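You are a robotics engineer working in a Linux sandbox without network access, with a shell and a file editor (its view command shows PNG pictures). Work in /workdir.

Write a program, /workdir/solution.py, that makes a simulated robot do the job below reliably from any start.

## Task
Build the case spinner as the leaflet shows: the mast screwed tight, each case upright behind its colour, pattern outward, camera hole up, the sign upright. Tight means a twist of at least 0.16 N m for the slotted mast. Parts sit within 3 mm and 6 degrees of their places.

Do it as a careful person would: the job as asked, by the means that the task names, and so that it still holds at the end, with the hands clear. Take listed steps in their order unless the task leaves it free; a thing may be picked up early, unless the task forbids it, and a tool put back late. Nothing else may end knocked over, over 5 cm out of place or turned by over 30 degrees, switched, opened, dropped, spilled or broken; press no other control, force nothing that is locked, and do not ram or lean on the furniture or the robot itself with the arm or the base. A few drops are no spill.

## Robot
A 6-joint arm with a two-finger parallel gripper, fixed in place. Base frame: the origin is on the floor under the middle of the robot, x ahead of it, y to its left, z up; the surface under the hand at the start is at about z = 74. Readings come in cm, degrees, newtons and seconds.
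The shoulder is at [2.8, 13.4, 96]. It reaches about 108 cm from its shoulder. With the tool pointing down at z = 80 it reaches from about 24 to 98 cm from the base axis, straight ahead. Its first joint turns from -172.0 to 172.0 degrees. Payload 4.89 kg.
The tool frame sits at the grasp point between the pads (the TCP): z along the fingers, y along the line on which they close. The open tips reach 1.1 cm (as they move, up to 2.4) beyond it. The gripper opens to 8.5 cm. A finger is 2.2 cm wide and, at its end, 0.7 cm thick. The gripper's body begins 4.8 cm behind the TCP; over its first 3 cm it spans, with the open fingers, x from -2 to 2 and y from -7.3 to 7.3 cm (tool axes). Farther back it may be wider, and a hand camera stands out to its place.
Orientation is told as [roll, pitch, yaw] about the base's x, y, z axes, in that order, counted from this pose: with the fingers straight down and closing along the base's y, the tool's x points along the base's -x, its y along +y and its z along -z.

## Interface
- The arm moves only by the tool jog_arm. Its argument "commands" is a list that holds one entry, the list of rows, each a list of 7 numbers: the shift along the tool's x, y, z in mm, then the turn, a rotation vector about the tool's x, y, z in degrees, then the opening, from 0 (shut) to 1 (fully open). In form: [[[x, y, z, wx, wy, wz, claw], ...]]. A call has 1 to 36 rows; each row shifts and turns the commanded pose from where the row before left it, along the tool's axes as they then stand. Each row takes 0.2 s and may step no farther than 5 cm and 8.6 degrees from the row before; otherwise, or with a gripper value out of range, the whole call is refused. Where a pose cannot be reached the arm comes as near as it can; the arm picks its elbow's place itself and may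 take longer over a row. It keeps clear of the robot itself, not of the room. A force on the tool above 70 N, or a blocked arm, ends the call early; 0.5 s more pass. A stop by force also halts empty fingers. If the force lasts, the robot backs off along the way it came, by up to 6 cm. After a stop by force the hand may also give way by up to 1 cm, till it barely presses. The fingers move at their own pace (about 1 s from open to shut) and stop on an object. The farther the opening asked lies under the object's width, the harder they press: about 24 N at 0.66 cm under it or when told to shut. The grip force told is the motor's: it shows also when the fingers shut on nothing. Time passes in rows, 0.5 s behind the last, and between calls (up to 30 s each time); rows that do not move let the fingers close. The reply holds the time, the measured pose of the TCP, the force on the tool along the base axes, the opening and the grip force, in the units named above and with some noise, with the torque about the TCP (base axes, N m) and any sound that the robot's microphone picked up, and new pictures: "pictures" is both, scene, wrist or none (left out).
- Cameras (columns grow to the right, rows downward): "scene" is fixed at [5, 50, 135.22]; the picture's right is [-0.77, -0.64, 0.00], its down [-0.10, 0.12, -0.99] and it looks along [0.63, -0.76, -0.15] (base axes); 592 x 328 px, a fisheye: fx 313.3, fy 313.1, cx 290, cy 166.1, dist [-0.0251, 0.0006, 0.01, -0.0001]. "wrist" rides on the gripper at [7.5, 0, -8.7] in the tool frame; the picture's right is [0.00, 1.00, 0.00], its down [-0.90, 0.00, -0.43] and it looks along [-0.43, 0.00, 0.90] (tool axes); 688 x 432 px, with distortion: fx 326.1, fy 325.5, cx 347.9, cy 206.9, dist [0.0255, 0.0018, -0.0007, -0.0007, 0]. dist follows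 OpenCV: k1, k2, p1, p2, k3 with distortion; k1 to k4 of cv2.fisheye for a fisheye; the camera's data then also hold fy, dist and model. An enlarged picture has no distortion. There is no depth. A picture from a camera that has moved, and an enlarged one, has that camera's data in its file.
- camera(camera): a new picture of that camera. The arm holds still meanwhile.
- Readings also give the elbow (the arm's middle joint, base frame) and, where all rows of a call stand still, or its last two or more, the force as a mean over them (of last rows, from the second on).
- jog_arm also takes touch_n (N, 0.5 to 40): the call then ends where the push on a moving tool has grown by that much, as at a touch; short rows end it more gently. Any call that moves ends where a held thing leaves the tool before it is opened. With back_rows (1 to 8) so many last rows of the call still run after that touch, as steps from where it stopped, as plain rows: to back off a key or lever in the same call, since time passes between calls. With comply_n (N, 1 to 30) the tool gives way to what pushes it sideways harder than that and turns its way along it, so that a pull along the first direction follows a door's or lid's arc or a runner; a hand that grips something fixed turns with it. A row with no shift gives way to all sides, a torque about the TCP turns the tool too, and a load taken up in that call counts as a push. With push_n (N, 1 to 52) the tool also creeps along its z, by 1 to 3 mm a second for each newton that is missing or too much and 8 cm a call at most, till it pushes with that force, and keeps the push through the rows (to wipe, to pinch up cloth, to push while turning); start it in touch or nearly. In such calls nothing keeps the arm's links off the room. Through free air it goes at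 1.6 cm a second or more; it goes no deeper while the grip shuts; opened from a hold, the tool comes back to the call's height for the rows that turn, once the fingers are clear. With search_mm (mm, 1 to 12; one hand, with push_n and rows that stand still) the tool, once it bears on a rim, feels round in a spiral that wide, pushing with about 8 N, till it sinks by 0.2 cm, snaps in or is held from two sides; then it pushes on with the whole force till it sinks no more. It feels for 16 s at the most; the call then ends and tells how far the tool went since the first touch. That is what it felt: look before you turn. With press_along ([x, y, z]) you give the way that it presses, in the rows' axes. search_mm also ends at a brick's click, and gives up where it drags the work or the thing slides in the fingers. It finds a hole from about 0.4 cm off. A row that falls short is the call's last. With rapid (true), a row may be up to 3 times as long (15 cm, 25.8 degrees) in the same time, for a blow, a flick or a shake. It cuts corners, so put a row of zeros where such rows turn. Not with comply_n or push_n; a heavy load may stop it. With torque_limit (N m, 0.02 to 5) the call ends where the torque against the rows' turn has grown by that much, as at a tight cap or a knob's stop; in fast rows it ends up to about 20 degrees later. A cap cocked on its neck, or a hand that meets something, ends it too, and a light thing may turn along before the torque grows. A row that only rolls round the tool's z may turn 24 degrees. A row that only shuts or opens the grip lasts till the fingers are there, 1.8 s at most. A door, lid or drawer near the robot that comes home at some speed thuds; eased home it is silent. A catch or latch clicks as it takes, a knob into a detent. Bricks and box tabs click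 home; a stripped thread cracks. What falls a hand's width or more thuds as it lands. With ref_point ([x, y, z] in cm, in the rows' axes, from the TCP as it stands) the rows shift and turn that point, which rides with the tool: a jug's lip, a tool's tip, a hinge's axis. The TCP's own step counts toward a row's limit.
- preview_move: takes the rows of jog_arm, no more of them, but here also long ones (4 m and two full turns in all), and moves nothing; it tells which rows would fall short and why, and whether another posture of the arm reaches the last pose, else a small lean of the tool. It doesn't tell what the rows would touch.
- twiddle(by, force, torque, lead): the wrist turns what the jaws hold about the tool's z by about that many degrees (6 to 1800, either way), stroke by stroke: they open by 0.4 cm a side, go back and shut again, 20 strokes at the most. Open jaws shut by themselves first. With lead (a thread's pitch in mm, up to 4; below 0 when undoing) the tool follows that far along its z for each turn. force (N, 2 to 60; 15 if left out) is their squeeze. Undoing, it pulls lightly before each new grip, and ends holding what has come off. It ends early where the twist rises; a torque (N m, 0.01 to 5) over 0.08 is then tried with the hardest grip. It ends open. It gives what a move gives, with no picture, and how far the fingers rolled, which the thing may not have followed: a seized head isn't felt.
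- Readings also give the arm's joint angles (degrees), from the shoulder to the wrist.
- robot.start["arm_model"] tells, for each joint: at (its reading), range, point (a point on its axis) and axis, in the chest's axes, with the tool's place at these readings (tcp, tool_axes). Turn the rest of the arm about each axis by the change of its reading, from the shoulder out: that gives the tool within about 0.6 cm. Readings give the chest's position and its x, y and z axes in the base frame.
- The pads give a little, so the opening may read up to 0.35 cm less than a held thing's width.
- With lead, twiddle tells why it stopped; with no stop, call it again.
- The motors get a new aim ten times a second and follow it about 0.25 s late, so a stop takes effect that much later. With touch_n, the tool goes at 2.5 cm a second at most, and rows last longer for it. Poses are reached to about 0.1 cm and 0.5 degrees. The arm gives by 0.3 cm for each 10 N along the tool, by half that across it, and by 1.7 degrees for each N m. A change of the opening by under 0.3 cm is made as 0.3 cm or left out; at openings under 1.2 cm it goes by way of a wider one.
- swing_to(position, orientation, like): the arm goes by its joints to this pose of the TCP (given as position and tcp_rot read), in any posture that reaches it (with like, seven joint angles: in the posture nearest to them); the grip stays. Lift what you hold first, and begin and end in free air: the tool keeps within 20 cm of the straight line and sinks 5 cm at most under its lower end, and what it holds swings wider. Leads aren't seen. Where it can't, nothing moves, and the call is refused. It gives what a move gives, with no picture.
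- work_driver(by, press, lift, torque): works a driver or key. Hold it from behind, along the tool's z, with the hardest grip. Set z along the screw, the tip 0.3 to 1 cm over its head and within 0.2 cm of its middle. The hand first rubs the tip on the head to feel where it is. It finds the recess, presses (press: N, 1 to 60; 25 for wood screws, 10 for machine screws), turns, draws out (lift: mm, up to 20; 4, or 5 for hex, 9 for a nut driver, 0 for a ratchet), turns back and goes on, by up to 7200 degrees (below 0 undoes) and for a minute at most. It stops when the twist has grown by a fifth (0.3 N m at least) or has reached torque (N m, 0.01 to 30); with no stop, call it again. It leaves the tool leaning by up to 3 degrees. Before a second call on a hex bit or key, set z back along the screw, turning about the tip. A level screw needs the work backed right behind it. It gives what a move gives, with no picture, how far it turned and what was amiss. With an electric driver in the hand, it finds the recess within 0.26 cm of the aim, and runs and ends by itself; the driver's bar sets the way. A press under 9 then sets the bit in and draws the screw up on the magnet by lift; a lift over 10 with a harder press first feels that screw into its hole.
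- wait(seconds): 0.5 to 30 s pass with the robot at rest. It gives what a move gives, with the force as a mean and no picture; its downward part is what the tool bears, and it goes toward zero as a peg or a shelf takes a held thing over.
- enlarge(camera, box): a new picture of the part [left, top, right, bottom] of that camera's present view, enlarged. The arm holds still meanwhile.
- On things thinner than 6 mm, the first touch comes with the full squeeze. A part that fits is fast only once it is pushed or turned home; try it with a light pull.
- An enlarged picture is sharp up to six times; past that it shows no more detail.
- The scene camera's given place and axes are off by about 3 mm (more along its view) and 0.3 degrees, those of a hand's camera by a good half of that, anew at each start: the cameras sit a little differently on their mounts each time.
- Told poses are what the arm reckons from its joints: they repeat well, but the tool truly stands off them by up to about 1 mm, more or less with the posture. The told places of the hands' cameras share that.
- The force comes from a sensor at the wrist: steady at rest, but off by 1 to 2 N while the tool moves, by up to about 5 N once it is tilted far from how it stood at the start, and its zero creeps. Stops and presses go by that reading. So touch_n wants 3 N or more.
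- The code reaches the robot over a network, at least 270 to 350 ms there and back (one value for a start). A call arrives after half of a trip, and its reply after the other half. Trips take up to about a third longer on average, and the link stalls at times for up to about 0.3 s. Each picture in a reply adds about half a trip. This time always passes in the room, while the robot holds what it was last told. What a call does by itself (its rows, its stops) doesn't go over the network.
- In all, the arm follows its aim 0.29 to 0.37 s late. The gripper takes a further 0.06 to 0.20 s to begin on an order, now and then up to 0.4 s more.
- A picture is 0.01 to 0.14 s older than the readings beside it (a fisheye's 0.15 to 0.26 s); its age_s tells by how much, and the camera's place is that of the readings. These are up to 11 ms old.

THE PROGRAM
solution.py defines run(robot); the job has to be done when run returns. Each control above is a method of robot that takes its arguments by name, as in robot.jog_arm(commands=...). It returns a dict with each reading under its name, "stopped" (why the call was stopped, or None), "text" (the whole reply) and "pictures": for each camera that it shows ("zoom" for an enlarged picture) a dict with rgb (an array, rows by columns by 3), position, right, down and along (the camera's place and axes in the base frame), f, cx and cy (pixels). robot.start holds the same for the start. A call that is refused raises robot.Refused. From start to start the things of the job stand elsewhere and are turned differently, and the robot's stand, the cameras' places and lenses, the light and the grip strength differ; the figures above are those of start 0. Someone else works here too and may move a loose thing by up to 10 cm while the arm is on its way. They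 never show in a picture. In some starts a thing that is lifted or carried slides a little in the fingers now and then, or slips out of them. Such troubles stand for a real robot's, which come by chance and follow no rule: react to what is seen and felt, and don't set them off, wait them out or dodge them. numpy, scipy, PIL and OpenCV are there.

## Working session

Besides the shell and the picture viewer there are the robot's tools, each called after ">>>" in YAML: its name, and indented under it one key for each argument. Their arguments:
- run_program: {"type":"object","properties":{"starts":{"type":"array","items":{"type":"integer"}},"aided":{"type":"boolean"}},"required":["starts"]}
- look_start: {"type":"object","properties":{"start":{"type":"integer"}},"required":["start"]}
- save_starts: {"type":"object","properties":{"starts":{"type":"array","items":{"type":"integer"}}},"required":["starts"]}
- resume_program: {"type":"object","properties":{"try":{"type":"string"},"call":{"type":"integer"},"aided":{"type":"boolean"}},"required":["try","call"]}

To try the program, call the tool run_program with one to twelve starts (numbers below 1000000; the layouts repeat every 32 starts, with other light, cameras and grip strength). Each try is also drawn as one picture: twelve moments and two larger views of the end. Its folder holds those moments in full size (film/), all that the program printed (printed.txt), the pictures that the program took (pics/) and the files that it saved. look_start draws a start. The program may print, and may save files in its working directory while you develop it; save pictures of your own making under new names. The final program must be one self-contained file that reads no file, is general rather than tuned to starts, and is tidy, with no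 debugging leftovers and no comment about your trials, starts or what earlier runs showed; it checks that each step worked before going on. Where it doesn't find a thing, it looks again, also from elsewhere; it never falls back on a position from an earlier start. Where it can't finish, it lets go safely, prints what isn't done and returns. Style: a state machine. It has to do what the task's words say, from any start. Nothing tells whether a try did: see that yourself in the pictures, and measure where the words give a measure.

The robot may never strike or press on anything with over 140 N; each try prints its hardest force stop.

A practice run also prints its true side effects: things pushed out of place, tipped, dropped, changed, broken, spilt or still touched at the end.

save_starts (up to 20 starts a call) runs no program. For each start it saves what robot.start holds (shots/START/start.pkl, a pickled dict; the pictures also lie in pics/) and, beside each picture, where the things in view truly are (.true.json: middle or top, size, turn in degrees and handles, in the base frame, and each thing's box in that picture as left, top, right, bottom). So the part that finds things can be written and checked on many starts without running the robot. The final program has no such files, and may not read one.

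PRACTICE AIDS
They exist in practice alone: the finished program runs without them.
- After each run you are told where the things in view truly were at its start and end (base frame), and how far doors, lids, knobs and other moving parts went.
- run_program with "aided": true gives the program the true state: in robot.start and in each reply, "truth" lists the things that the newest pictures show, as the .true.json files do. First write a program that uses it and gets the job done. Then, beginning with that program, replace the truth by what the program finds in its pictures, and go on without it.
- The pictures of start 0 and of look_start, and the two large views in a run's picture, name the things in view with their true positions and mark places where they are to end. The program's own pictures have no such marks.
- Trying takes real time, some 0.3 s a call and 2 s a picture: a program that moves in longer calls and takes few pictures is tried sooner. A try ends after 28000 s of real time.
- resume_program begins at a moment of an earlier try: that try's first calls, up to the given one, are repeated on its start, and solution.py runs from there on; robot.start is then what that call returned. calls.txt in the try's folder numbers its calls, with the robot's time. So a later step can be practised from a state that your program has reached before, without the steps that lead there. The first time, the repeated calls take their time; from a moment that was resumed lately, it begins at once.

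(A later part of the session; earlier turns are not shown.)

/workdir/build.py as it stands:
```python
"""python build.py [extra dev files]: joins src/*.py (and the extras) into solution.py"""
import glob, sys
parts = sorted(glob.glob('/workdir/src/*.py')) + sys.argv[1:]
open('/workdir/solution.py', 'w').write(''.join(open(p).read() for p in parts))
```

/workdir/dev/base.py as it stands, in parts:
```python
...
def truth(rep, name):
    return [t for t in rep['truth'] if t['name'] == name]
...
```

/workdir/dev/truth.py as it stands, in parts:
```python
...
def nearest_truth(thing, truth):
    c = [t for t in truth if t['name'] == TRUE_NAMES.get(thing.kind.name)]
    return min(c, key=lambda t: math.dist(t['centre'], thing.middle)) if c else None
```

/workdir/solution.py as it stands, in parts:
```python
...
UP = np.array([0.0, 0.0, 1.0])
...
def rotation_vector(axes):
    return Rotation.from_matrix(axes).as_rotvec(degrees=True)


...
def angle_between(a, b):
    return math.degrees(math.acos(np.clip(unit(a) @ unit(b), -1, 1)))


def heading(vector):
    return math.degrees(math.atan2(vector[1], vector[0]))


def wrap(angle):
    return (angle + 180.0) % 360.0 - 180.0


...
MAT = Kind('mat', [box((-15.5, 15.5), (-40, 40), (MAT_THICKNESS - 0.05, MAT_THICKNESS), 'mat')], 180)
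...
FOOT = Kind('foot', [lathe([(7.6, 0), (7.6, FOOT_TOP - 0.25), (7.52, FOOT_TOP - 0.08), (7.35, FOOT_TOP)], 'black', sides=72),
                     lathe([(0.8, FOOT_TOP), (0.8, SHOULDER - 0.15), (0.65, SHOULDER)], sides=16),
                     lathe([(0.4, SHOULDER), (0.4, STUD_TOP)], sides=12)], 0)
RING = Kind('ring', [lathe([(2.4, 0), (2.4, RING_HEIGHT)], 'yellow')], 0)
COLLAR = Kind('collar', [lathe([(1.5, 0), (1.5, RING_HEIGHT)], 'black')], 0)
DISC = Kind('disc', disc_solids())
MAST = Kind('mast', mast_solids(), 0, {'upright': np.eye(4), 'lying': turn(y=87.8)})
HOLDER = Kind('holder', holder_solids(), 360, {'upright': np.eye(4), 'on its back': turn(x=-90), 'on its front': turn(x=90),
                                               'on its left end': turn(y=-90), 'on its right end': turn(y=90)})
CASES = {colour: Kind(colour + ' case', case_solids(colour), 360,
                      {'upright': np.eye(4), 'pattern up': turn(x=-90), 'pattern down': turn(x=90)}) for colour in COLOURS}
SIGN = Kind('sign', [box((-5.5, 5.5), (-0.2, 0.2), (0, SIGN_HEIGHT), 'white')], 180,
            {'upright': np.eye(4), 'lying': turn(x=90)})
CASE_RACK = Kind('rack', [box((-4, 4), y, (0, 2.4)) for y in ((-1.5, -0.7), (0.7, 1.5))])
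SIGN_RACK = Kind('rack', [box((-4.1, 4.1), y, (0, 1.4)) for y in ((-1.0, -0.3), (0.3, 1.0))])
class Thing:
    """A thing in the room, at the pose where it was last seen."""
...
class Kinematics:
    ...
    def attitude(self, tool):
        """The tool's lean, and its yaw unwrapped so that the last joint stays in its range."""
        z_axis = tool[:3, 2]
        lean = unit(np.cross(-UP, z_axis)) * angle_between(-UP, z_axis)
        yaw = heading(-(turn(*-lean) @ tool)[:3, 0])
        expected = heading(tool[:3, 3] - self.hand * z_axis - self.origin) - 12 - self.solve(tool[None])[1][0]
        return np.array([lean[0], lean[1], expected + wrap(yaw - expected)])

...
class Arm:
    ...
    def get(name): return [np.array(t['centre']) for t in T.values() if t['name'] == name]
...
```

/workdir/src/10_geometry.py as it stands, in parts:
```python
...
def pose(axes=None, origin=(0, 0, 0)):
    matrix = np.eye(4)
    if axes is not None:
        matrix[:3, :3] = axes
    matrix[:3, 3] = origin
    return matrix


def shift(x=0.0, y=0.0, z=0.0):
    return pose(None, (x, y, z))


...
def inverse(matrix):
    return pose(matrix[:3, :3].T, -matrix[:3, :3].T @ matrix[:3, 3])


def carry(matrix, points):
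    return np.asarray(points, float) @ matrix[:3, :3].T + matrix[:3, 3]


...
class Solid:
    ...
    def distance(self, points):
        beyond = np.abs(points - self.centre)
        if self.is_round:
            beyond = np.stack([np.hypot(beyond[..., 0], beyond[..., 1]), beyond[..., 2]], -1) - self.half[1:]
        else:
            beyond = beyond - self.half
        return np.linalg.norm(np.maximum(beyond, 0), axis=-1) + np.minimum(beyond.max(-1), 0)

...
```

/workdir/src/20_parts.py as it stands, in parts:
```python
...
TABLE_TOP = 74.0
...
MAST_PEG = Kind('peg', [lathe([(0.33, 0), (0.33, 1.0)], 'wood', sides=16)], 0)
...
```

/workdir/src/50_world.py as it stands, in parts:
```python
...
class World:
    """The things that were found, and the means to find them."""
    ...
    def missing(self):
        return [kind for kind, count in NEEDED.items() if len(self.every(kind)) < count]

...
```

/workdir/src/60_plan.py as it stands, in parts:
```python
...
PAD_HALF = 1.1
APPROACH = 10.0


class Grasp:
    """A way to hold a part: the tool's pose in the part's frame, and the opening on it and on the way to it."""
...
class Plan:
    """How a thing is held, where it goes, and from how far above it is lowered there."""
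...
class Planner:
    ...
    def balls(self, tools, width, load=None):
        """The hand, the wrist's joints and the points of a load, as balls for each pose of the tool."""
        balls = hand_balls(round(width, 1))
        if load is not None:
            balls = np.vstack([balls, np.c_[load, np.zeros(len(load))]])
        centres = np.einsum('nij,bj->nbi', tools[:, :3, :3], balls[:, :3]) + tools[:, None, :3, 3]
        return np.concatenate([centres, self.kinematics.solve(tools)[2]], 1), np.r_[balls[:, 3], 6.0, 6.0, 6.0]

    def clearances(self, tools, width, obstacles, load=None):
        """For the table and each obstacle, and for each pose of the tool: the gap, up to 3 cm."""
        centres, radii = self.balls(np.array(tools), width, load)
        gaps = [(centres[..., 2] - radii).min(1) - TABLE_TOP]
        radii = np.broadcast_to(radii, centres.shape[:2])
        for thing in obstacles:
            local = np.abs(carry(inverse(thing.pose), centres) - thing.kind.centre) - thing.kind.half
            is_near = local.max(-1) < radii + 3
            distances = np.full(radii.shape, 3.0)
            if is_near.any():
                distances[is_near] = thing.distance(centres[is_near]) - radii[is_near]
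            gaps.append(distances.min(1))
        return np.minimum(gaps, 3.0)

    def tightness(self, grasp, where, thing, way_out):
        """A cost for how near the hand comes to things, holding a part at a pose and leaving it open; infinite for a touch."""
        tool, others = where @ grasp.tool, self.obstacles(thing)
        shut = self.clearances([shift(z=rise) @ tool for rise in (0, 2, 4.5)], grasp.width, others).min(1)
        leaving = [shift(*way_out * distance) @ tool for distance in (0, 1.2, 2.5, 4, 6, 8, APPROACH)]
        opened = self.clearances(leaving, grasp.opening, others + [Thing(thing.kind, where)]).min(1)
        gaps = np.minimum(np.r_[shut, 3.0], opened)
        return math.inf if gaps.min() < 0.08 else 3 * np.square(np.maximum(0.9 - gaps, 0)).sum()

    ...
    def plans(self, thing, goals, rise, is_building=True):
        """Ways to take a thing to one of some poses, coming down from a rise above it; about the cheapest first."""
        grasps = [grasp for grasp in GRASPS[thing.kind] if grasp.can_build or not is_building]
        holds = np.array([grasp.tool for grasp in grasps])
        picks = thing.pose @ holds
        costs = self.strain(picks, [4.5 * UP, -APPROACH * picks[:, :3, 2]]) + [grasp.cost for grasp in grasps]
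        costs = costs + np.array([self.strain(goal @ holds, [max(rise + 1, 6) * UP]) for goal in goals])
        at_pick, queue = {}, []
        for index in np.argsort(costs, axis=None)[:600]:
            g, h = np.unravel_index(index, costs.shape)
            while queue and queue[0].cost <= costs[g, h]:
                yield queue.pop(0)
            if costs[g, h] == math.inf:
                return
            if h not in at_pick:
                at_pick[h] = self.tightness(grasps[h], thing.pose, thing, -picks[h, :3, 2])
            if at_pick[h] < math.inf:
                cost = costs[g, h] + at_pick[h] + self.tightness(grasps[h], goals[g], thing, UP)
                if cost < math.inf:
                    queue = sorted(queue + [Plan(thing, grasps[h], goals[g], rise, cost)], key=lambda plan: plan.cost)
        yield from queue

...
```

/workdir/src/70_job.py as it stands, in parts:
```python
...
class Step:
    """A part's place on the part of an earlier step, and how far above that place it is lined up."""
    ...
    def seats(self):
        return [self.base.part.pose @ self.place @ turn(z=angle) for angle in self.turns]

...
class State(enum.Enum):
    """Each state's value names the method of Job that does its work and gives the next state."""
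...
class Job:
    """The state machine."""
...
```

```bash
cd /workdir; export OMP_NUM_THREADS=1; cat > tmp/sub.py <<'E'
def sub(path, old, new, count=1):
    path='/workdir/'+path
    s=open(path).read()
    assert s.count(old)>=1, (path, old)
    open(path,'w').write(s.replace(old,new,count))
E
python - <<'E'
exec(open('/workdir/tmp/sub.py').read())
sub('src/60_plan.py','''        centres = np.einsum('nij,bj->nbi', tools[:, :3, :3], balls[:, :3]) + tools[:, None, :3, 3]
''','''        centres = balls[:, :3] @ tools[:, :3, :3].transpose(0, 2, 1) + tools[:, None, :3, 3]
''')
sub('src/60_plan.py','''        gaps = [(centres[..., 2] - radii).min(1) - TABLE_TOP]
        radii = np.broadcast_to(radii, centres.shape[:2])
        for thing in obstacles:
            local = np.abs(carry(inverse(thing.pose), centres) - thing.kind.centre) - thing.kind.half
            is_near = local.max(-1) < radii + 3
            distances = np.full(radii.shape, 3.0)
            if is_near.any():
                distances[is_near] = thing.distance(centres[is_near]) - radii[is_near]
            gaps.append(distances.min(1))
        return np.minimum(gaps, 3.0)
''','''        gaps = np.full((1 + len(obstacles), len(tools)), AMPLE)
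        gaps[0] = np.minimum(AMPLE, (centres[..., 2] - radii).min(1) - TABLE_TOP)
        by_axis = np.ascontiguousarray(centres.transpose(2, 0, 1))
        lows, highs = by_axis - radii - AMPLE, by_axis + radii + AMPLE
        low, high = lows.min((1, 2)), highs.max((1, 2))
        for row, thing in zip(gaps[1:], obstacles):
            middle, extent = thing.middle, np.abs(thing.pose[:3, :3]) @ thing.kind.half
            if (low < middle + extent).all() and (high > middle - extent).all():
                tool, ball = np.nonzero(((lows < (middle + extent)[:, None, None]) & (highs > (middle - extent)[:, None, None])).all(0))
                if len(tool):
                    np.minimum.at(row, tool, thing.distance(centres[tool, ball]) - radii[ball])
        return gaps
''')
sub('src/60_plan.py','the gap, up to 3 cm."""','the gap, up to an ample one."""')
sub('src/60_plan.py','APPROACH = 10.0\n','APPROACH = 10.0\nAMPLE = 2.6\n')
sub('src/60_plan.py','''        shut = self.clearances([shift(z=rise) @ tool for rise in (0, 2, 4.5)], grasp.width, others).min(1)
        leaving''','''        shut = self.clearances([shift(z=rise) @ tool for rise in (0, 2, 4.5)], grasp.width, others).min(1)
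        if shut.min() < 0.08:
            return math.inf
        leaving''')
sub('src/60_plan.py','np.r_[shut, 3.0]','np.r_[shut, AMPLE]')
sub('src/60_plan.py','''        at_pick, queue = {}, []
''','''        at_goal, at_pick, queue = self.at_goals, {}, []
''') if 0 else None
E
python -m cProfile -s tottime tmp/p1.py 0 | head -16
```

```text
0 22s ri3.2 di0.1 co3.2 ma0.0 ho0.9/15 ho1.2/15 ho2.3/15 ho2.4/15 gr0.4 pi0.5 or0.7 bl1.0/10c si0.5
         15692452 function calls (15677870 primitive calls) in 22.442 seconds

   Ordered by: internal time

   ncalls  tottime  percall  cumtime  percall filename:lineno(function)
  1379942    3.936    0.000    3.936    0.000 {method 'reduce' of 'numpy.ufunc' objects}
    16996    3.831    0.000   19.898    0.001 src:1113(clearances)
   156124    2.127    0.000    5.775    0.000 src:105(distance)
   431773    1.364    0.000    1.447    0.000 src:58(carry)
    17728    1.018    0.000    4.475    0.000 src:357(solve)
   210258    0.791    0.000    1.836    0.000 _linalg.py:2623(norm)
    54424    0.734    0.000    2.542    0.000 numeric.py:1556(cross)
   326824    0.631    0.000    0.995    0.000 numeric.py:1420(normalize_axis_tuple)
    17048    0.488    0.000    5.158    0.000 src:1105(balls)
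   101818    0.455    0.000    0.536    0.000 shape_base.py:380(stack)
```

```bash
cd /workdir; export OMP_NUM_THREADS=1; (timeout 570 python tmp/p1.py 2f 3f 7 8 9 10 11 12 13 14 14f 15 15f 16 17 18 > tmp/o1.txt 2>&1 & timeout 570 python tmp/p1.py 19 20 21 21f 22 23 24 25 26 27 27f 28 29 29f 30 31 > tmp/o2.txt 2>&1; wait); cat tmp/o1.txt tmp/o2.txt
```

```text
2f 12s ri3.2 di0.1 co3.4 !!there is no way to put the mast on the post ho1.0/15 ho1.2/15 ho2.4/15 ~ho3.6/45!!route ho3.4/30 pi0.4 gr0.7c or0.7 bl1.1/10c si0.2
3f 16s ri3.2 di0.1 co3.2 !!there is no way to put the mast on the post ho1.1/15 ho1.2/15 ho2.3/15 ho2.5/15 pi0.5 bl0.6 gr0.7 or0.7 si0.2
7 16s ri3.2 di0.0 co3.3 ma0.0 ho1.1/15 ho1.1/15 ho2.4/15 ho2.5/15 gr0.4 pi0.5 bl0.7 or0.7 si0.4
8 16s ri3.2 di0.0 co3.3 ma0.0 ho1.2/15 ho1.4/15 ho2.4/15 ho2.4/15 gr0.4 pi0.5 or0.8c bl1.5/10c si0.5
9 14s ri3.2 di0.0 co4.7 ma0.0 ho1.1/15 ho1.2/15 ho1.4/15 ho2.5/15 pi0.7 gr1.2/10 or2.3/10!!route bl4.3/30 si0.5
10 15s ri3.2 di0.0 co3.3 ma0.0 ho1.2/15 ho1.2/15 ho2.4/15 ho2.5/15 bl0.6/10c pi0.7 gr0.7 or0.7c si0.4
11 20s ri3.2 di0.1 co3.4 ma0.0 ho1.1/15 ho1.2/15 ho1.8 ho2.3/15 gr0.5 or0.5 bl0.7 pi0.7 si0.4
12 16s ri3.2 di0.1 co3.3 ma0.0 ho1.0/15 ho1.3/15 ho2.4/15 ho2.5/15 gr0.4 pi0.5 bl0.7 or0.7 si0.5
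13 16s ri3.2 di0.1 co3.5 ma0.0 ho1.1/15 ho1.4/15 ho2.3/15 ho2.6/15 gr0.5 or0.6 pi0.6 bl0.8 si0.5
14 11s ri3.2 di0.0 co3.3 ma0.0 ho1.0/15 ho1.3/15 ho1.5/15 ~ho3.0/55 ho3.4/30 gr0.4 pi0.5 bl0.7 or0.7 si0.5
14f 11s ri3.2 di0.0 co3.3 ma0.0 ho1.0/15 ho1.3/15 ho1.5/15 ~ho2.7/45 ~ho1.9/45 ho2.2/15 gr0.4 pi0.5 bl0.7 or0.7 si0.5
15 13s ri3.2 di0.0 co3.3 ma0.0 ho1.2/15 ho1.1/15 ho2.4/15 ~ho3.0/55 ho3.6/30 pi0.4 gr0.7c or0.7 bl1.1/10c si0.4
15f 14s ri3.2 di0.0 co3.3 ma0.0 ho1.2/15 ho1.1/15 ho2.4/15 ~ho2.9/45!!route ho3.4/30 pi0.4 gr0.7c or0.7 bl1.1/10c si0.4
16 16s ri3.2 di0.0 co3.4 ma0.0 ho1.0/15 ho1.2/15 ho2.4/15 ho2.4/15 gr0.7/10c pi0.8c or1.8/10c bl4.6/30!!route si0.5
17 16s ri3.2 di0.1 co3.3 ma0.0 ho1.0/15 ho1.1/15 ho2.4/15 ho2.5/15 gr0.4 pi0.6 bl0.7 or0.7 si0.4
18 15s ri3.2 di0.1 co3.3 ma0.0 ho1.0/15 ho1.1/15 ho2.4/15 ho2.5/15 gr0.4 pi0.6 bl0.7 or0.7 si0.4
19 13s ri3.2 di0.1 co3.3 ma0.0 ho1.0/15 ho1.2/15 ho1.5/15 ho2.5/15 pi0.6 gr0.7 or1.0c bl1.3/10 si0.5
20 17s missing collar ri3.2 di0.0 !!there is no way to put the collar on the post ma0.0 ho1.1/15 ho1.2/15 ho2.4/15 ho2.5/15 gr0.6/10 pi0.7c or2.5/20c bl5.5/30!!route si0.5
21 11s ri3.2 di0.1 co3.3 ~ma6.5/55 ma0.0 ho1.0/15 ho1.2/15 ho1.6/15 ho2.4/15 gr0.4 pi0.5 bl0.7 or0.7 si0.2
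21f 11s ri3.2 di0.1 co3.3 ~ma3.4/45 ma0.0 ho1.0/15 ho1.2/15 ho1.6/15 ho2.4/15 gr0.4 pi0.5 bl0.7 or0.7 si0.3
22 17s ri3.2 di0.1 co3.3 ma0.0 ho1.3/15 ho1.3/15 ho2.3/15 ho2.6/15 pi0.5 gr0.7 or0.7 bl0.9/10 si0.5
23 14s ri3.2 di0.1 co3.3 ma0.0 ho1.2/15 ho1.9/15 ho2.4/15 ho2.4/15 gr0.4 pi0.6 bl0.7 or0.7 si0.4
24 11s ri3.2 di0.1 co3.3 ma0.0 ho1.1/15 ho1.4/15 ho1.4/15 ho2.8/30 pi0.5 or0.6c gr0.8c bl0.8 si0.4
25 13s ri3.3 di0.0 co3.3 ma0.0 ho0.9/15 ho1.3/15 ho1.8/15c ho2.3/15 gr0.7/10c pi0.8c or1.8/10c bl4.6/30!!route si0.5
26 14s ri3.2 di0.1 co3.3 !!there is no way to put the mast on the post ho1.0/15 ho1.1/15 ho2.3/15 ho2.5/15 gr0.4 pi0.5 bl0.7 or0.7 si0.2
27 7s ri3.2 di0.1 co3.3 ma0.0 ho1.1/15 ho1.3/15 !!there is no way to put the holder behind pink or0.5 pi0.6 gr0.7 bl0.9c si0.5
27f 8s ri3.2 di0.1 co3.3 ma0.0 ho1.1/15 ho1.3/15 ~ho4.6/55 ho3.3/30 !!there is no way to put the holder behind green or0.5 pi0.6 gr0.7 bl0.9c si0.5
28 13s ri3.2 di0.0 co3.3 ~ma6.5/55 ma0.0 ho1.1/15 ho1.3/15 ho2.4/15 ~ho2.4/35 ho3.5/30c pi0.6 or0.7/10 gr0.7 bl2.4/20c si0.4
29 12s ri3.2 di0.1 co3.4 !!there is no way to put the mast on the post ho1.0/15 ho1.2/15 ho1.6/15 ~ho2.9/55 ~ho1.9/45 ho2.2/15 or0.5 bl0.6 pi0.6 gr0.7 si0.2
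29f 12s ri3.2 di0.1 co3.4 ~ma4.1/55 ma0.0 ho1.0/15 ho1.2/15 ho1.6/15 ~ho2.5/45 ho3.3/30 or0.5 bl0.6 pi0.6 gr0.7 si0.3
30 13s ri3.2 di0.1 co3.3 ma0.0 ho1.1/15 ho1.2/15 ho2.4/15 ho2.7/15 gr0.4 pi0.5 bl0.7 or0.7 si0.4
31 16s ri3.2 di0.1 co3.2 ma0.0 ho1.2/15 ho1.4/15 ho2.3/15 ho3.1/15 or0.5 pi0.6 gr0.7 bl1.2/10c si0.5
```

```bash
cd /workdir; cat > dev/snap.py <<'E'

import pickle, builtins, time as _time, traceback
KINDS = dict(mat=MAT, foot=FOOT, ring=RING, collar=COLLAR, disc=DISC, mast=MAST, holder=HOLDER, peg=MAST_PEG, crack=CASE_RACK, srack=SIGN_RACK, sign=SIGN, **CASES)
def kind_key(k): return [n for n in KINDS if KINDS[n] is k][0]
def snapshot(job):
    T = job.world.things
    ix = lambda t: T.index(t) if t in T else None
    p = job.plan
    return dict(things=[(kind_key(t.kind), t.pose.copy(), ix(t.base), t.is_lost) for t in T], parts=[ix(s.part) for s in job.steps],
                cam=(job.camera.mount, job.camera.error, job.camera.tint), hold=job.hold, step=job.steps.index(job.step) if job.step else None,
                plan=None if p is None or ix(p.thing) is None else (ix(p.thing), dict(vars(p.grasp)), p.goal, p.rise, p.cost),
                arm=(job.arm.aim, job.arm.offset, job.arm.opening), told=job.arm.told, width=job.arm.width, time=job.arm.reading['time'])
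def restore(job, s):
    T = job.world.things; T[:] = [Thing(KINDS[k], p) for k, p, _, _ in s['things']]
    for t, (_, _, b, lost) in zip(T, s['things']): t.base, t.is_lost = (None if b is None else T[b]), lost
    for st, i in zip(job.steps, s['parts']): st.part = None if i is None else T[i]
    job.camera.mount, job.camera.error, job.camera.tint = s['cam']
    job.hold, job.step = s['hold'], None if s['step'] is None else job.steps[s['step']]
    if s['plan']:
        g = Grasp.__new__(Grasp); vars(g).update(s['plan'][1]); job.plan = Plan(T[s['plan'][0]], g, *s['plan'][2:])
    job.arm.aim, job.arm.offset, job.arm.opening = s['arm']
    job.is_surveyed = True
E
cat > dev/trace.py <<'E'

np.set_printoptions(suppress=True, linewidth=220, precision=2)
DEV = dict(calls=0, truth=[], snaps=[], job=None, indent='')
def log(*a):
    with open('log.txt', 'a') as f: builtins.print(*a, file=f)
def print(*a):
    log('>>', *a)
    if not str(a[0]).startswith('Done'): builtins.print(*[str(x)[:160] for x in a])
def dump(tag, **more):
    DEV['snaps'].append(dict(tag=tag, call=DEV['calls'], **more, **snapshot(DEV['job'])))
    with open('snaps.pkl', 'ab') as f: pickle.dump(DEV['snaps'].pop(), f)
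class Proxy:
    def __init__(s, robot): s.robot, s.start, s.Refused = robot, robot.start, robot.Refused
    def __getattr__(s, name):
        def f(**k):
            r = getattr(s.robot, name)(**k); DEV['calls'] += 1
            if r.get('truth') and r.get('pictures'): DEV['truth'] = r['truth']
            if r.get('stopped') or name not in ('jog_arm', 'camera', 'enlarge') or 'touch_n' in k or 'push_n' in k:
                log(f"    [{DEV['calls']}] {name} t={r['time']:.0f} p={r['position']} F={r['wrist_force']} w={r['width']}", (r.get('stopped') or '')[:110],
                    [l for l in r['text'].split('\n') if l.startswith(('fingers', 'sound', 'heard', 'search', 'went'))] or '')
            elif 'heard' in r['text'] or 'sound' in r['text']: log('    ', [l for l in r['text'].split('\n') if 'heard' in l or 'sound' in l])
            return r
        return f
def terr(thing):
    t = nearest_truth(thing, DEV['truth'])
    if not t or thing.kind is MAT: return ''
    ref = [x for x in DEV['truth'] if x['name'] == 'spinner foot']
    dy = '' if thing.kind.period == 0 else ' dyaw %.1f' % wrap(heading(thing.pose[:3, 0]) - t['yaw'] - (90 if thing.kind is DISC else 0))
    return f"err {thing.middle - t['centre']}{dy} tilt {angle_between(thing.pose[:3, 2], UP):.1f}/{t['tilt']}"
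def _wrap_state(name):
    inner = getattr(Job, name)
    def f(job):
        log(f"{name.upper()} call={DEV['calls']} t={job.arm.reading['time']:.0f} cpu={_time.process_time():.0f}")
        dump(name)
        try: r = inner(job)
        except (Trouble, job.robot.Refused): raise
        except Exception: log(traceback.format_exc()); raise
        if name == 'choose' and r is State.REACH:
            p = job.plan; tool = p.thing.pose @ p.grasp.tool
            log(f"  plan {job.step.name if job.step else 'DETOUR ' + p.thing.kind.name} cost={p.cost:.1f} from {p.thing.middle} {p.thing.rest} att={job.arm.kinematics.attitude(tool)} to att={job.arm.kinematics.attitude(p.goal @ p.grasp.tool)} tcp={p.grasp.tool[:3, 3]} w={p.grasp.width} open={p.grasp.opening:.1f}")
        if name == 'take': log(f'  width {job.arm.width}')
        if name in ('survey', 'search'):
            log('  missing', [k.name for k in job.world.missing()], 'cam', job.camera.error[:3, 3], rotation_vector(job.camera.error[:3, :3]))
        return r
    setattr(Job, name, f)
for _s in State:
    if _s is not State.END: _wrap_state(_s.value)
_look = Job.look
def look(job, *a, **k):
    v = _look(job, *a, **k); dump('look'); return v
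Job.look = look
_follow = World.follow
def follow(world, thing, views, spread, **o):
    fit0 = World.fit; got = []
    World.fit = lambda *a, **k: got.append(fit0(*a, **k)) or got[-1]
    before = thing.pose
    try: r = _follow(world, thing, views, spread, **o)
    finally: World.fit = fit0
    f = got[-1]; d = inverse(before) @ f.pose
    log(f"  follow[{DEV['calls']}] {thing.kind.name} s={f.support:.2f} n={f.count} d={d[:3, 3]} r={rotation_vector(d[:3, :3])} {terr(f.thing)}")
    return r
World.follow = follow
_miss = Step.miss
def miss(step, where):
    r = _miss(step, where); log(f'  miss {step.name} {r[0]:.2f} {r[1]:.1f} d={(inverse(step.seats()[0]) @ where)[:3, 3]}'); return r
Step.miss = miss
_take = Job.take
def take(job):
    log('  at pick:', terr(job.plan.thing)); return _take(job)
Job.take = take
RESUME = None
def run(robot):
    job = DEV['job'] = Job(Proxy(robot))
    if RESUME:
        import base64
        s = pickle.loads(base64.b64decode(RESUME)); restore(job, s); DEV['calls'] = s['call']
        job.survey = lambda: State(s['tag'])
    job.run()
    log(f"END t={job.arm.reading['time']:.0f} cpu={_time.process_time():.0f} setbacks={job.setbacks}")
E
cat > devbuild.sh <<'E'
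#!/bin/sh
cd /workdir && python build.py dev/truth.py dev/snap.py dev/trace.py "$@"
E
chmod +x devbuild.sh; ./devbuild.sh; python -c "exec(open('solution.py').read())"
```

```text
(no output)
```

>>> run_program:
  starts: [4,7,12,17]
  aided: true

```text
start 4: the program ran to its end; ended at 135 s after 54 calls; force stops 0; side effects: spinner bearing is still touched; picture: runs/012_start4/film.png
truly, at the start (base frame, cm): wide bearing ring middle [50.1, 12.1, 75.2], turned 50.0 degrees; small collar middle [65.0, 28.1, 75.2], turned 17.0 degrees; case holder middle [53.5, 4.6, 77.8], turned -23.0 degrees; orange flower case middle [75.8, 36.5, 82.3], turned -90.0 degrees; case holder middle [51.6, -17.6, 77.8], turned -136.0 degrees; green star case middle [75.8, -15.5, 82.3], turned -90.0 degrees; case holder middle [60.4, -4.9, 77.8], turned 151.0 degrees; blue dragon case middle [75.8, 48.5, 82.3], turned -90.0 degrees; case holder middle [62.5, -18.2, 77.8], turned -136.0 degrees; pink dotted case middle [75.8, -3.5, 82.3], turned -90.0 degrees; spinner disc middle [57.8, 45.9, 76.1], turned -70.0 degrees; shop sign middle [68.0, -11.5, 77.8], turned -90.0 degrees; slotted mast middle [68.0, 2.5, 82.7], turned -90.0 degrees; spinner foot middle [64.5, 16.5, 78.4], turned -90.0 degrees; spinner work mat middle [64.5, 16.5, 75.6], turned -90.0 degrees; leaflet middle [94.0, 16.5, 87.3], turned -90.0 degrees
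truly, at the end (base frame, cm): wide bearing ring middle [64.6, 16.5, 83.4], turned 110.0 degrees; small collar middle [65.0, 28.1, 75.2], turned 17.0 degrees; case holder middle [53.5, 4.6, 77.8], turned -23.0 degrees; orange flower case middle [75.8, 36.5, 82.3], turned -90.0 degrees; case holder middle [51.6, -17.6, 77.8], turned -136.0 degrees; green star case middle [75.8, -15.5, 82.3], turned -90.0 degrees; case holder middle [60.4, -4.9, 77.8], turned 151.0 degrees; blue dragon case middle [75.7, 48.5, 82.3], turned -90.0 degrees; case holder middle [62.5, -18.2, 77.8], turned -136.0 degrees; pink dotted case middle [75.8, -3.5, 82.3], turned -90.0 degrees; spinner disc middle [57.8, 45.9, 76.1], turned -70.0 degrees; shop sign middle [68.0, -11.5, 77.8], turned -90.0 degrees; slotted mast middle [68.0, 2.5, 82.7], turned -90.0 degrees; spinner foot middle [64.5, 16.5, 78.4], turned -90.0 degrees; spinner work mat middle [64.5, 16.5, 75.6], turned -90.0 degrees; leaflet middle [94.0, 16.5, 87.3], turned -90.0 degrees
Trouble in state SEAT: the ring on the post does not go home
Not done: the ring on the post, the disc on the post, the collar on the post, the mast on the post, the holder behind blue, the holder behind pink, the holder behind oran

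start 7: the program ran to its end; ended at 182 s after 78 calls; force stops 0; side effects: spinner table is still touched; picture: runs/012_start7/film.png
truly, at the start (base frame, cm): wide bearing ring middle [55.5, 7.1, 75.2], turned 83.0 degrees; small collar middle [62.7, 18.4, 75.2], turned -39.0 degrees; case holder middle [58.3, -16.2, 77.8], turned -90.0 degrees; orange flower case middle [80.8, 26.5, 82.3], turned -90.0 degrees; case holder middle [60.4, -31.1, 77.8], turned 75.0 degrees; green star case middle [80.8, -25.5, 82.3], turned -90.0 degrees; case holder middle [65.0, -12.5, 77.8], turned -90.0 degrees; blue dragon case middle [80.8, 38.5, 82.3], turned -90.0 degrees; case holder middle [66.3, -22.7, 77.8], turned 8.0 degrees; pink dotted case middle [80.8, -13.5, 82.3], turned -90.0 degrees; spinner disc middle [65.0, 34.5, 76.1], turned -70.0 degrees; shop sign middle [73.0, -21.5, 77.8], turned -90.0 degrees; slotted mast middle [73.0, -7.5, 82.7], turned -90.0 degrees
truly, at the end (base frame, cm): small collar middle [62.7, 18.4, 75.2], turned -39.0 degrees; case holder middle [58.3, -16.2, 77.8], turned -90.0 degrees; orange flower case middle [80.8, 26.5, 82.3], turned -90.0 degrees; case holder middle [60.4, -31.1, 77.8], turned 75.0 degrees; green star case middle [80.8, -25.5, 82.3], turned -90.0 degrees; case holder middle [65.0, -12.5, 77.8], turned -90.0 degrees; blue dragon case middle [80.8, 38.5, 82.3], turned -90.0 degrees; case holder middle [66.3, -22.7, 77.8], turned 8.0 degrees; pink dotted case middle [80.8, -13.5, 82.3], turned -90.0 degrees; spinner disc middle [69.6, 6.6, 84.2], turned -90.0 degrees; shop sign middle [73.0, -21.5, 77.8], turned -90.0 degrees; slotted mast middle [73.0, -7.5, 82.7], turned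 -90.0 degrees; spinner foot middle [69.5, 6.5, 78.4], turned -90.0 degrees; spinner work mat middle [69.5, 6.5, 75.6], turned -90.0 degrees; leaflet middle [103.0, 6.8, 87.3], turned -88.0 degrees
Trouble in state SEAT: the disc on the post does not go home
Not done: the disc on the post, the collar on the post, the mast on the post, the holder behind blue, the holder behind pink, the holder behind orange, the holder behind

start 12: the program ran to its end; ended at 578 s after 216 calls; force stops 0; side effects: none; picture: runs/012_start12/film.png
truly, at the start (base frame, cm): wide bearing ring middle [52.4, 13.2, 75.2], turned -112.0 degrees; small collar middle [61.0, 30.0, 75.2], turned -90.0 degrees; case holder middle [50.0, 24.8, 77.8], turned 90.0 degrees; orange flower case middle [75.8, 36.5, 82.3], turned -90.0 degrees; case holder middle [46.0, -8.8, 77.0], turned 88.0 degrees; green star case middle [75.8, -15.5, 82.3], turned -90.0 degrees; case holder middle [45.6, 8.6, 77.0], turned -89.0 degrees; blue dragon case middle [75.8, 48.5, 82.3], turned -90.0 degrees; case holder middle [61.1, -14.8, 77.8], turned 5.0 degrees; pink dotted case middle [75.8, -3.5, 82.3], turned -90.0 degrees; spinner disc middle [60.0, 44.5, 76.1], turned -70.0 degrees; shop sign middle [68.0, -11.5, 77.8], turned -90.0 degrees; slotted mast middle [68.0, 2.5, 82.7], turned -90.0 degrees
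truly, at the end (base frame, cm): small collar middle [64.5, 16.5, 79.9], turned -129.0 degrees; case holder middle [70.3, 16.6, 80.3], turned 91.0 degrees; orange flower case middle [75.7, 36.5, 82.3], turned -90.0 degrees; case holder middle [64.4, 22.3, 80.3], turned -179.0 degrees; green star case middle [75.7, -15.5, 82.3], turned -90.0 degrees; case holder middle [45.6, 8.6, 77.0], turned -89.0 degrees; blue dragon case middle [75.7, 48.5, 82.3], turned -90.0 degrees; case holder middle [64.6, 10.7, 80.3], turned 1.0 degrees; pink dotted case middle [75.7, -3.5, 82.3], turned -90.0 degrees; spinner disc middle [64.5, 16.5, 78.2], turned -89.0 degrees; shop sign middle [68.0, -11.5, 77.8], turned -90.0 degrees; slotted mast middle [64.5, 16.5, 88.4], turned -83.0 degrees; spinner work mat middle [64.5, 16.5, 75.6], turned -90.0 degrees; leaflet middle [94.0, 16.5, 87.3], turned -90.0 degrees
Trouble in state CHECK: the holder behind blue is off by 0.34 cm and 1.6 degrees
Not done: the holder behind blue, the holder behind orange, the blue case in its holder, the pink case in its holder, the orange case in its holder, the green case in its

start 17: the program ran to its end; ended at 203 s after 88 calls; force stops 0; side effects: none; picture: runs/012_start17/film.png
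truly, at the start (base frame, cm): wide bearing ring middle [84.9, 3.4, 75.2], turned -79.0 degrees; small collar middle [66.0, 15.0, 75.2], turned -90.0 degrees; case holder middle [54.9, -23.7, 77.8], turned -2.0 degrees; orange flower case middle [80.8, 21.5, 82.3], turned -90.0 degrees; case holder middle [59.2, -34.9, 77.8], turned -104.0 degrees; green star case middle [80.8, -30.5, 82.3], turned -90.0 degrees; case holder middle [54.4, 5.8, 77.8], turned 153.0 degrees; blue dragon case middle [80.8, 33.5, 82.3], turned -90.0 degrees; case holder middle [68.1, -23.5, 77.8], turned -100.0 degrees; pink dotted case middle [80.8, -18.5, 82.3], turned -90.0 degrees; spinner disc middle [65.0, 29.5, 76.1], turned -70.0 degrees; shop sign middle [73.0, -26.5, 77.8], turned -90.0 degrees; slotted mast middle [73.0, -12.5, 82.7], turned -90.0 degrees; spinner foot middle [69.5, 1.5, 78.4], turned -90.0 degrees; spinner work mat middle [69.5, 1.5, 75.6], turned -90.0 degrees; leaflet middle [99.0, 1.5, 87.3], turned -90.0 degrees
truly, at the end (base frame, cm): small collar middle [61.7, 17.5, 75.2], turned -78.0 degrees; case holder middle [54.9, -23.7, 77.8], turned -2.0 degrees; orange flower case middle [80.7, 21.5, 82.3], turned -90.0 degrees; case holder middle [59.2, -34.9, 77.8], turned -104.0 degrees; green star case middle [80.7, -30.5, 82.3], turned -90.0 degrees; case holder middle [54.4, 5.8, 77.8], turned 153.0 degrees; case holder middle [68.1, -23.5, 77.8], turned -100.0 degrees; pink dotted case middle [80.7, -18.5, 82.3], turned -90.0 degrees; spinner disc middle [69.5, 1.5, 78.2], turned -90.0 degrees; shop sign middle [73.0, -26.5, 77.8], turned -90.0 degrees; slotted mast middle [73.0, -12.5, 82.7], turned -90.0 degrees; spinner foot middle [69.5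, 1.5, 78.4], turned -90.0 degrees; spinner work mat middle [69.5, 1.5, 75.6], turned -90.0 degrees; leaflet middle [99.0, 1.5, 87.3], turned -90.0 degrees; picking mat middle [78.5, 35.5, 50.4], turned -90.0 degrees
Trouble in state TAKE: the fingers did not shut on the collar
Not done: the collar on the post, the mast on the post, the holder behind blue, the holder behind pink, the holder behind orange, the holder behind green, the blue case i
```

```bash
cd /workdir; for s in 4 7; do echo == $s; cut -c1-200 runs/012_start$s/log.txt; done
```

```text
== 4
SURVEY call=0 t=0 cpu=1
  follow[24] mat s=0.68 n=449 d=[-0.09 -0.03 -0.08] r=[-0.06  0.08 -0.04] 
  missing [] cam [-0.03  0.02  0.03] [ 0.12 -0.05 -0.04]
CHOOSE call=24 t=47 cpu=20
  plan the ring on the post cost=2.5 from [50.02 12.22 75.34] upright att=[  0.01  -0.   -45.  ] to att=[-0.08  0.2  15.  ] tcp=[0.   0.   2.39] w=4.8 open=7.2
REACH call=24 t=47 cpu=20
  at pick: err [-0.03  0.11  0.11] tilt 0.0/0
TAKE call=28 t=75 cpu=21
    [31] jog_arm t=85 p=[50.07, 12.19, 77.11] F=[-0.3, 0.1, 0.8] w=7.24  
  width 4.76
CARRY call=33 t=90 cpu=21
SEAT call=34 t=94 cpu=21
  follow[35] ring s=0.91 n=77 d=[ 0.07 -0.02  0.1 ] r=[-0.72 -1.53 -0.  ] err [-0.1   0.1   0.13] tilt 1.5/1
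  follow[35] foot s=0.91 n=78 d=[-0.    0.02 -0.01] r=[-0. -0.  0.] err [-0.06  0.16  0.08] tilt 0.2/0
  follow[37] ring s=0.91 n=77 d=[ 0.01 -0.   -0.01] r=[ 0.02 -0.24 -0.  ] err [-0.04  0.15  0.08] tilt 0.3/1
  follow[37] foot s=0.91 n=78 d=[ 0.01  0.   -0.  ] r=[-0. -0.  0.] err [-0.05  0.16  0.08] tilt 0.2/0
    [38] jog_arm t=103 p=[64.52, 16.55, 80.23] F=[-0.5, 0.6, -0.3] w=4.76 stopped in row 28: the force on the tool changed by as much as was asked; the commanded pose now lies on the r 
  follow[40] ring s=0.90 n=77 d=[ 0. -0.  0.] r=[-0.39 -0.61 -0.  ] err [-0.03  0.11  0.11] tilt 0.8/1
  follow[40] foot s=0.91 n=79 d=[ 0.04 -0.01 -0.  ] r=[-0. -0.  0.] err [-0.02  0.15  0.08] tilt 0.2/0
  follow[42] ring s=0.90 n=77 d=[ 0.   -0.   -0.01] r=[ 0.  -0.1 -0. ] err [-0.02  0.18  0.09] tilt 0.1/1
  follow[42] foot s=0.91 n=77 d=[-0.01  0.01  0.  ] r=[-0. -0.  0.] err [-0.03  0.16  0.08] tilt 0.2/0
    [43] jog_arm t=116 p=[64.54, 16.57, 78.6] F=[-0.2, 1.0, -0.6] w=4.76 stopped in row 36: the force on the tool changed by as much as was asked; the commanded pose now lies on the r 
  follow[45] ring s=0.90 n=77 d=[ 0.  0. -0.] r=[-0.   -0.06 -0.  ] err [-0.08  0.19  0.06] tilt 0.0/1
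  follow[45] foot s=0.91 n=77 d=[ 0.01 -0.01  0.  ] r=[-0. -0.  0.] err [-0.02  0.15  0.08] tilt 0.2/0
  follow[47] ring s=0.90 n=77 d=[-0. -0. -0.] r=[ 0.02 -0.04 -0.  ] err [-0.09  0.19  0.05] tilt 0.0/1
  follow[47] foot s=0.91 n=77 d=[-0.01 -0.    0.  ] r=[-0. -0.  0.] err [-0.03  0.15  0.08] tilt 0.2/0
  follow[49] ring s=0.90 n=77 d=[-0.  0.  0.] r=[ 0.07  0.02 -0.  ] err [-0.05  0.15  0.06] tilt 0.0/1
  follow[49] foot s=0.91 n=77 d=[ 0.02 -0.01  0.  ] r=[-0. -0.  0.] err [-0.01  0.14  0.08] tilt 0.2/0
  follow[51] ring s=0.90 n=77 d=[-0.  0.  0.] r=[ 0.02 -0.   -0.  ] err [-0.06  0.17  0.12] tilt 0.1/1
  follow[51] foot s=0.91 n=77 d=[-0.01  0.03 -0.03] r=[ 0. -0.  0.] err [-0.02  0.17  0.06] tilt 0.2/0
    [53] jog_arm t=132 p=[64.58, 16.54, 80.9] F=[-0.7, 0.9, -0.2] w=4.76 stopped in row 25: the force on the tool changed by as much as was asked; the commanded pose now lies on the r 
>> Trouble in state SEAT: the ring on the post does not go home
RECOVER call=54 t=134 cpu=21
GIVE_UP call=54 t=134 cpu=21
>> Not done: the ring on the post, the disc on the post, the collar on the post, the mast on the post, the holder behind blue, the holder behind pink, the holder behind orange, the holder behind green
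END t=134 cpu=21 setbacks=1
== 7
SURVEY call=0 t=0 cpu=1
  follow[24] mat s=0.69 n=462 d=[ 0.02 -0.26  0.02] r=[ 0.05 -0.14  0.05] 
  missing [] cam [-0.02 -0.08  0.08] [-0.12  0.18  0.05]
CHOOSE call=24 t=49 cpu=20
  plan the ring on the post cost=3.1 from [55.69  7.15 75.28] upright att=[ 0.02 -0.    0.01] to att=[-0.08  0.2  -0.  ] tcp=[0.   0.   2.39] w=4.8 open=7.2
REACH call=24 t=49 cpu=21
  at pick: err [0.22 0.02 0.05] tilt 0.0/0
TAKE call=28 t=76 cpu=21
    [31] jog_arm t=85 p=[55.6, 7.11, 77.03] F=[-0.8, 0.0, 0.6] w=7.25  
  width 4.76
CARRY call=33 t=90 cpu=21
SEAT call=34 t=95 cpu=21
  follow[35] ring s=0.89 n=78 d=[-0.1  -0.03  0.09] r=[-0.42 -0.7   0.  ] err [0.08 0.06 0.02] tilt 0.7/0
  follow[35] foot s=0.91 n=80 d=[-0.05 -0.01 -0.01] r=[-0.01 -0.01 -0.  ] err [0.16 0.05 0.04] tilt 0.2/0
  follow[37] ring s=0.90 n=79 d=[ 0. -0. -0.] r=[-0.09 -0.13  0.  ] err [0.11 0.   0.02] tilt 0.4/1
  follow[37] foot s=0.91 n=80 d=[0.01 0.01 0.01] r=[-0.01 -0.01 -0.  ] err [0.16 0.07 0.06] tilt 0.2/0
  follow[39] ring s=0.89 n=79 d=[ 0.  0. -0.] r=[-0.06  0.05  0.  ] err [ 0.15  0.02 -0.  ] tilt 0.5/1
  follow[39] foot s=0.91 n=79 d=[-0.01  0.01 -0.02] r=[-0.01 -0.   -0.  ] err [0.15 0.07 0.03] tilt 0.2/0
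  follow[41] ring s=0.89 n=79 d=[-0. -0. -0.] r=[-0.04 -0.01 -0.  ] err [ 0.15  0.08 -0.01] tilt 0.5/1
  follow[41] foot s=0.91 n=78 d=[-0.02 -0.   -0.01] r=[-0. -0.  0.] err [0.14 0.07 0.02] tilt 0.2/0
    [43] jog_arm t=110 p=[69.62, 6.6, 78.29] F=[-0.9, 0.9, 2.8] w=4.76  
    [44] jog_arm t=112 p=[69.61, 6.6, 78.25] F=[-0.2, 0.4, 1.0] w=4.76 stopped in row 3: the force on the tool changed by as much as was asked; the commanded pose now lies on the ro 
CHECK call=47 t=118 cpu=21
  follow[52] foot s=0.92 n=220 d=[ 0.08  0.01 -0.02] r=[ 0.    0.04 -0.  ] err [0.21 0.09 0.  ] tilt 0.2/0
  follow[52] ring s=0.75 n=108 d=[0.09 0.01 0.06] r=[ 0.42 -1.31  0.01] err [0.16 0.02 0.13] tilt 1.2/0
  miss the ring on the post 0.06 1.4 d=[-0.04  0.04  0.03]
>> Done: the ring on the post
CHOOSE call=52 t=127 cpu=21
  plan the disc on the post cost=0.1 from [65.2  34.57 76.1 ] upright att=[ 0.05  0.04 20.  ] to att=[-0.1   0.22 -0.  ] tcp=[0.   0.   3.29] w=3.4 open=5.8
REACH call=52 t=127 cpu=21
  at pick: err [ 0.15  0.11 -0.02] dyaw -0.0 tilt 0.0/0
TAKE call=56 t=135 cpu=22
    [59] jog_arm t=144 p=[65.01, 34.52, 77.94] F=[0.5, 0.7, 0.4] w=5.85  
  width 3.39
CARRY call=61 t=149 cpu=22
SEAT call=62 t=154 cpu=22
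  follow[63] disc s=0.89 n=337 d=[ 0.01 -0.03  0.02] r=[-0.05 -0.37  0.03] err [ 0.14  0.01 -0.02] dyaw 0.4 tilt 0.0/0
  follow[65] disc s=0.90 n=337 d=[-0.   -0.01 -0.  ] r=[ 0.06  0.01 -0.  ] err [ 0.12  0.02 -0.02] dyaw 0.4 tilt 0.1/0
  follow[67] disc s=0.90 n=337 d=[ 0. -0. -0.] r=[0.03 0.   0.  ] err [ 0.12  0.01 -0.02] dyaw 0.4 tilt 0.1/0
  follow[69] disc s=0.89 n=337 d=[ 0. -0.  0.] r=[ 0.01 -0.02 -0.  ] err [ 0.17  0.04 -0.05] dyaw 0.4 tilt 0.1/0
    [71] jog_arm t=166 p=[69.64, 6.58, 83.61] F=[-2.0, 0.0, -0.7] w=3.39 stopped in row 16: the force on the tool changed by as much as was asked; the commanded pose now lies on the r 
  follow[73] disc s=0.90 n=337 d=[-0. -0. -0.] r=[0.01 0.03 0.  ] err [ 0.11 -0.    0.03] dyaw 0.4 tilt 0.1/0
    [74] jog_arm t=173 p=[69.64, 6.57, 83.59] F=[-0.7, 0.8, 0.0] w=3.39 stopped in row 16: the force on the tool changed by as much as was asked; the commanded pose now lies on the r 
  follow[76] disc s=0.90 n=337 d=[-0. -0.  0.] r=[ 0.    0.01 -0.  ] err [ 0.1  -0.    0.03] dyaw 0.4 tilt 0.1/0
    [77] jog_arm t=180 p=[69.64, 6.58, 83.59] F=[-1.0, 0.4, 0.5] w=3.39 stopped in row 17: the force on the tool changed by as much as was asked; the commanded pose now lies on the r 
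>> Trouble in state SEAT: the disc on the post does not go home
RECOVER call=78 t=182 cpu=22
GIVE_UP call=78 t=182 cpu=22
>> Not done: the disc on the post, the collar on the post, the mast on the post, the holder behind blue, the holder behind pink, the holder behind orange, the holder behind green, the blue case in its
END t=182 cpu=22 setbacks=1
```

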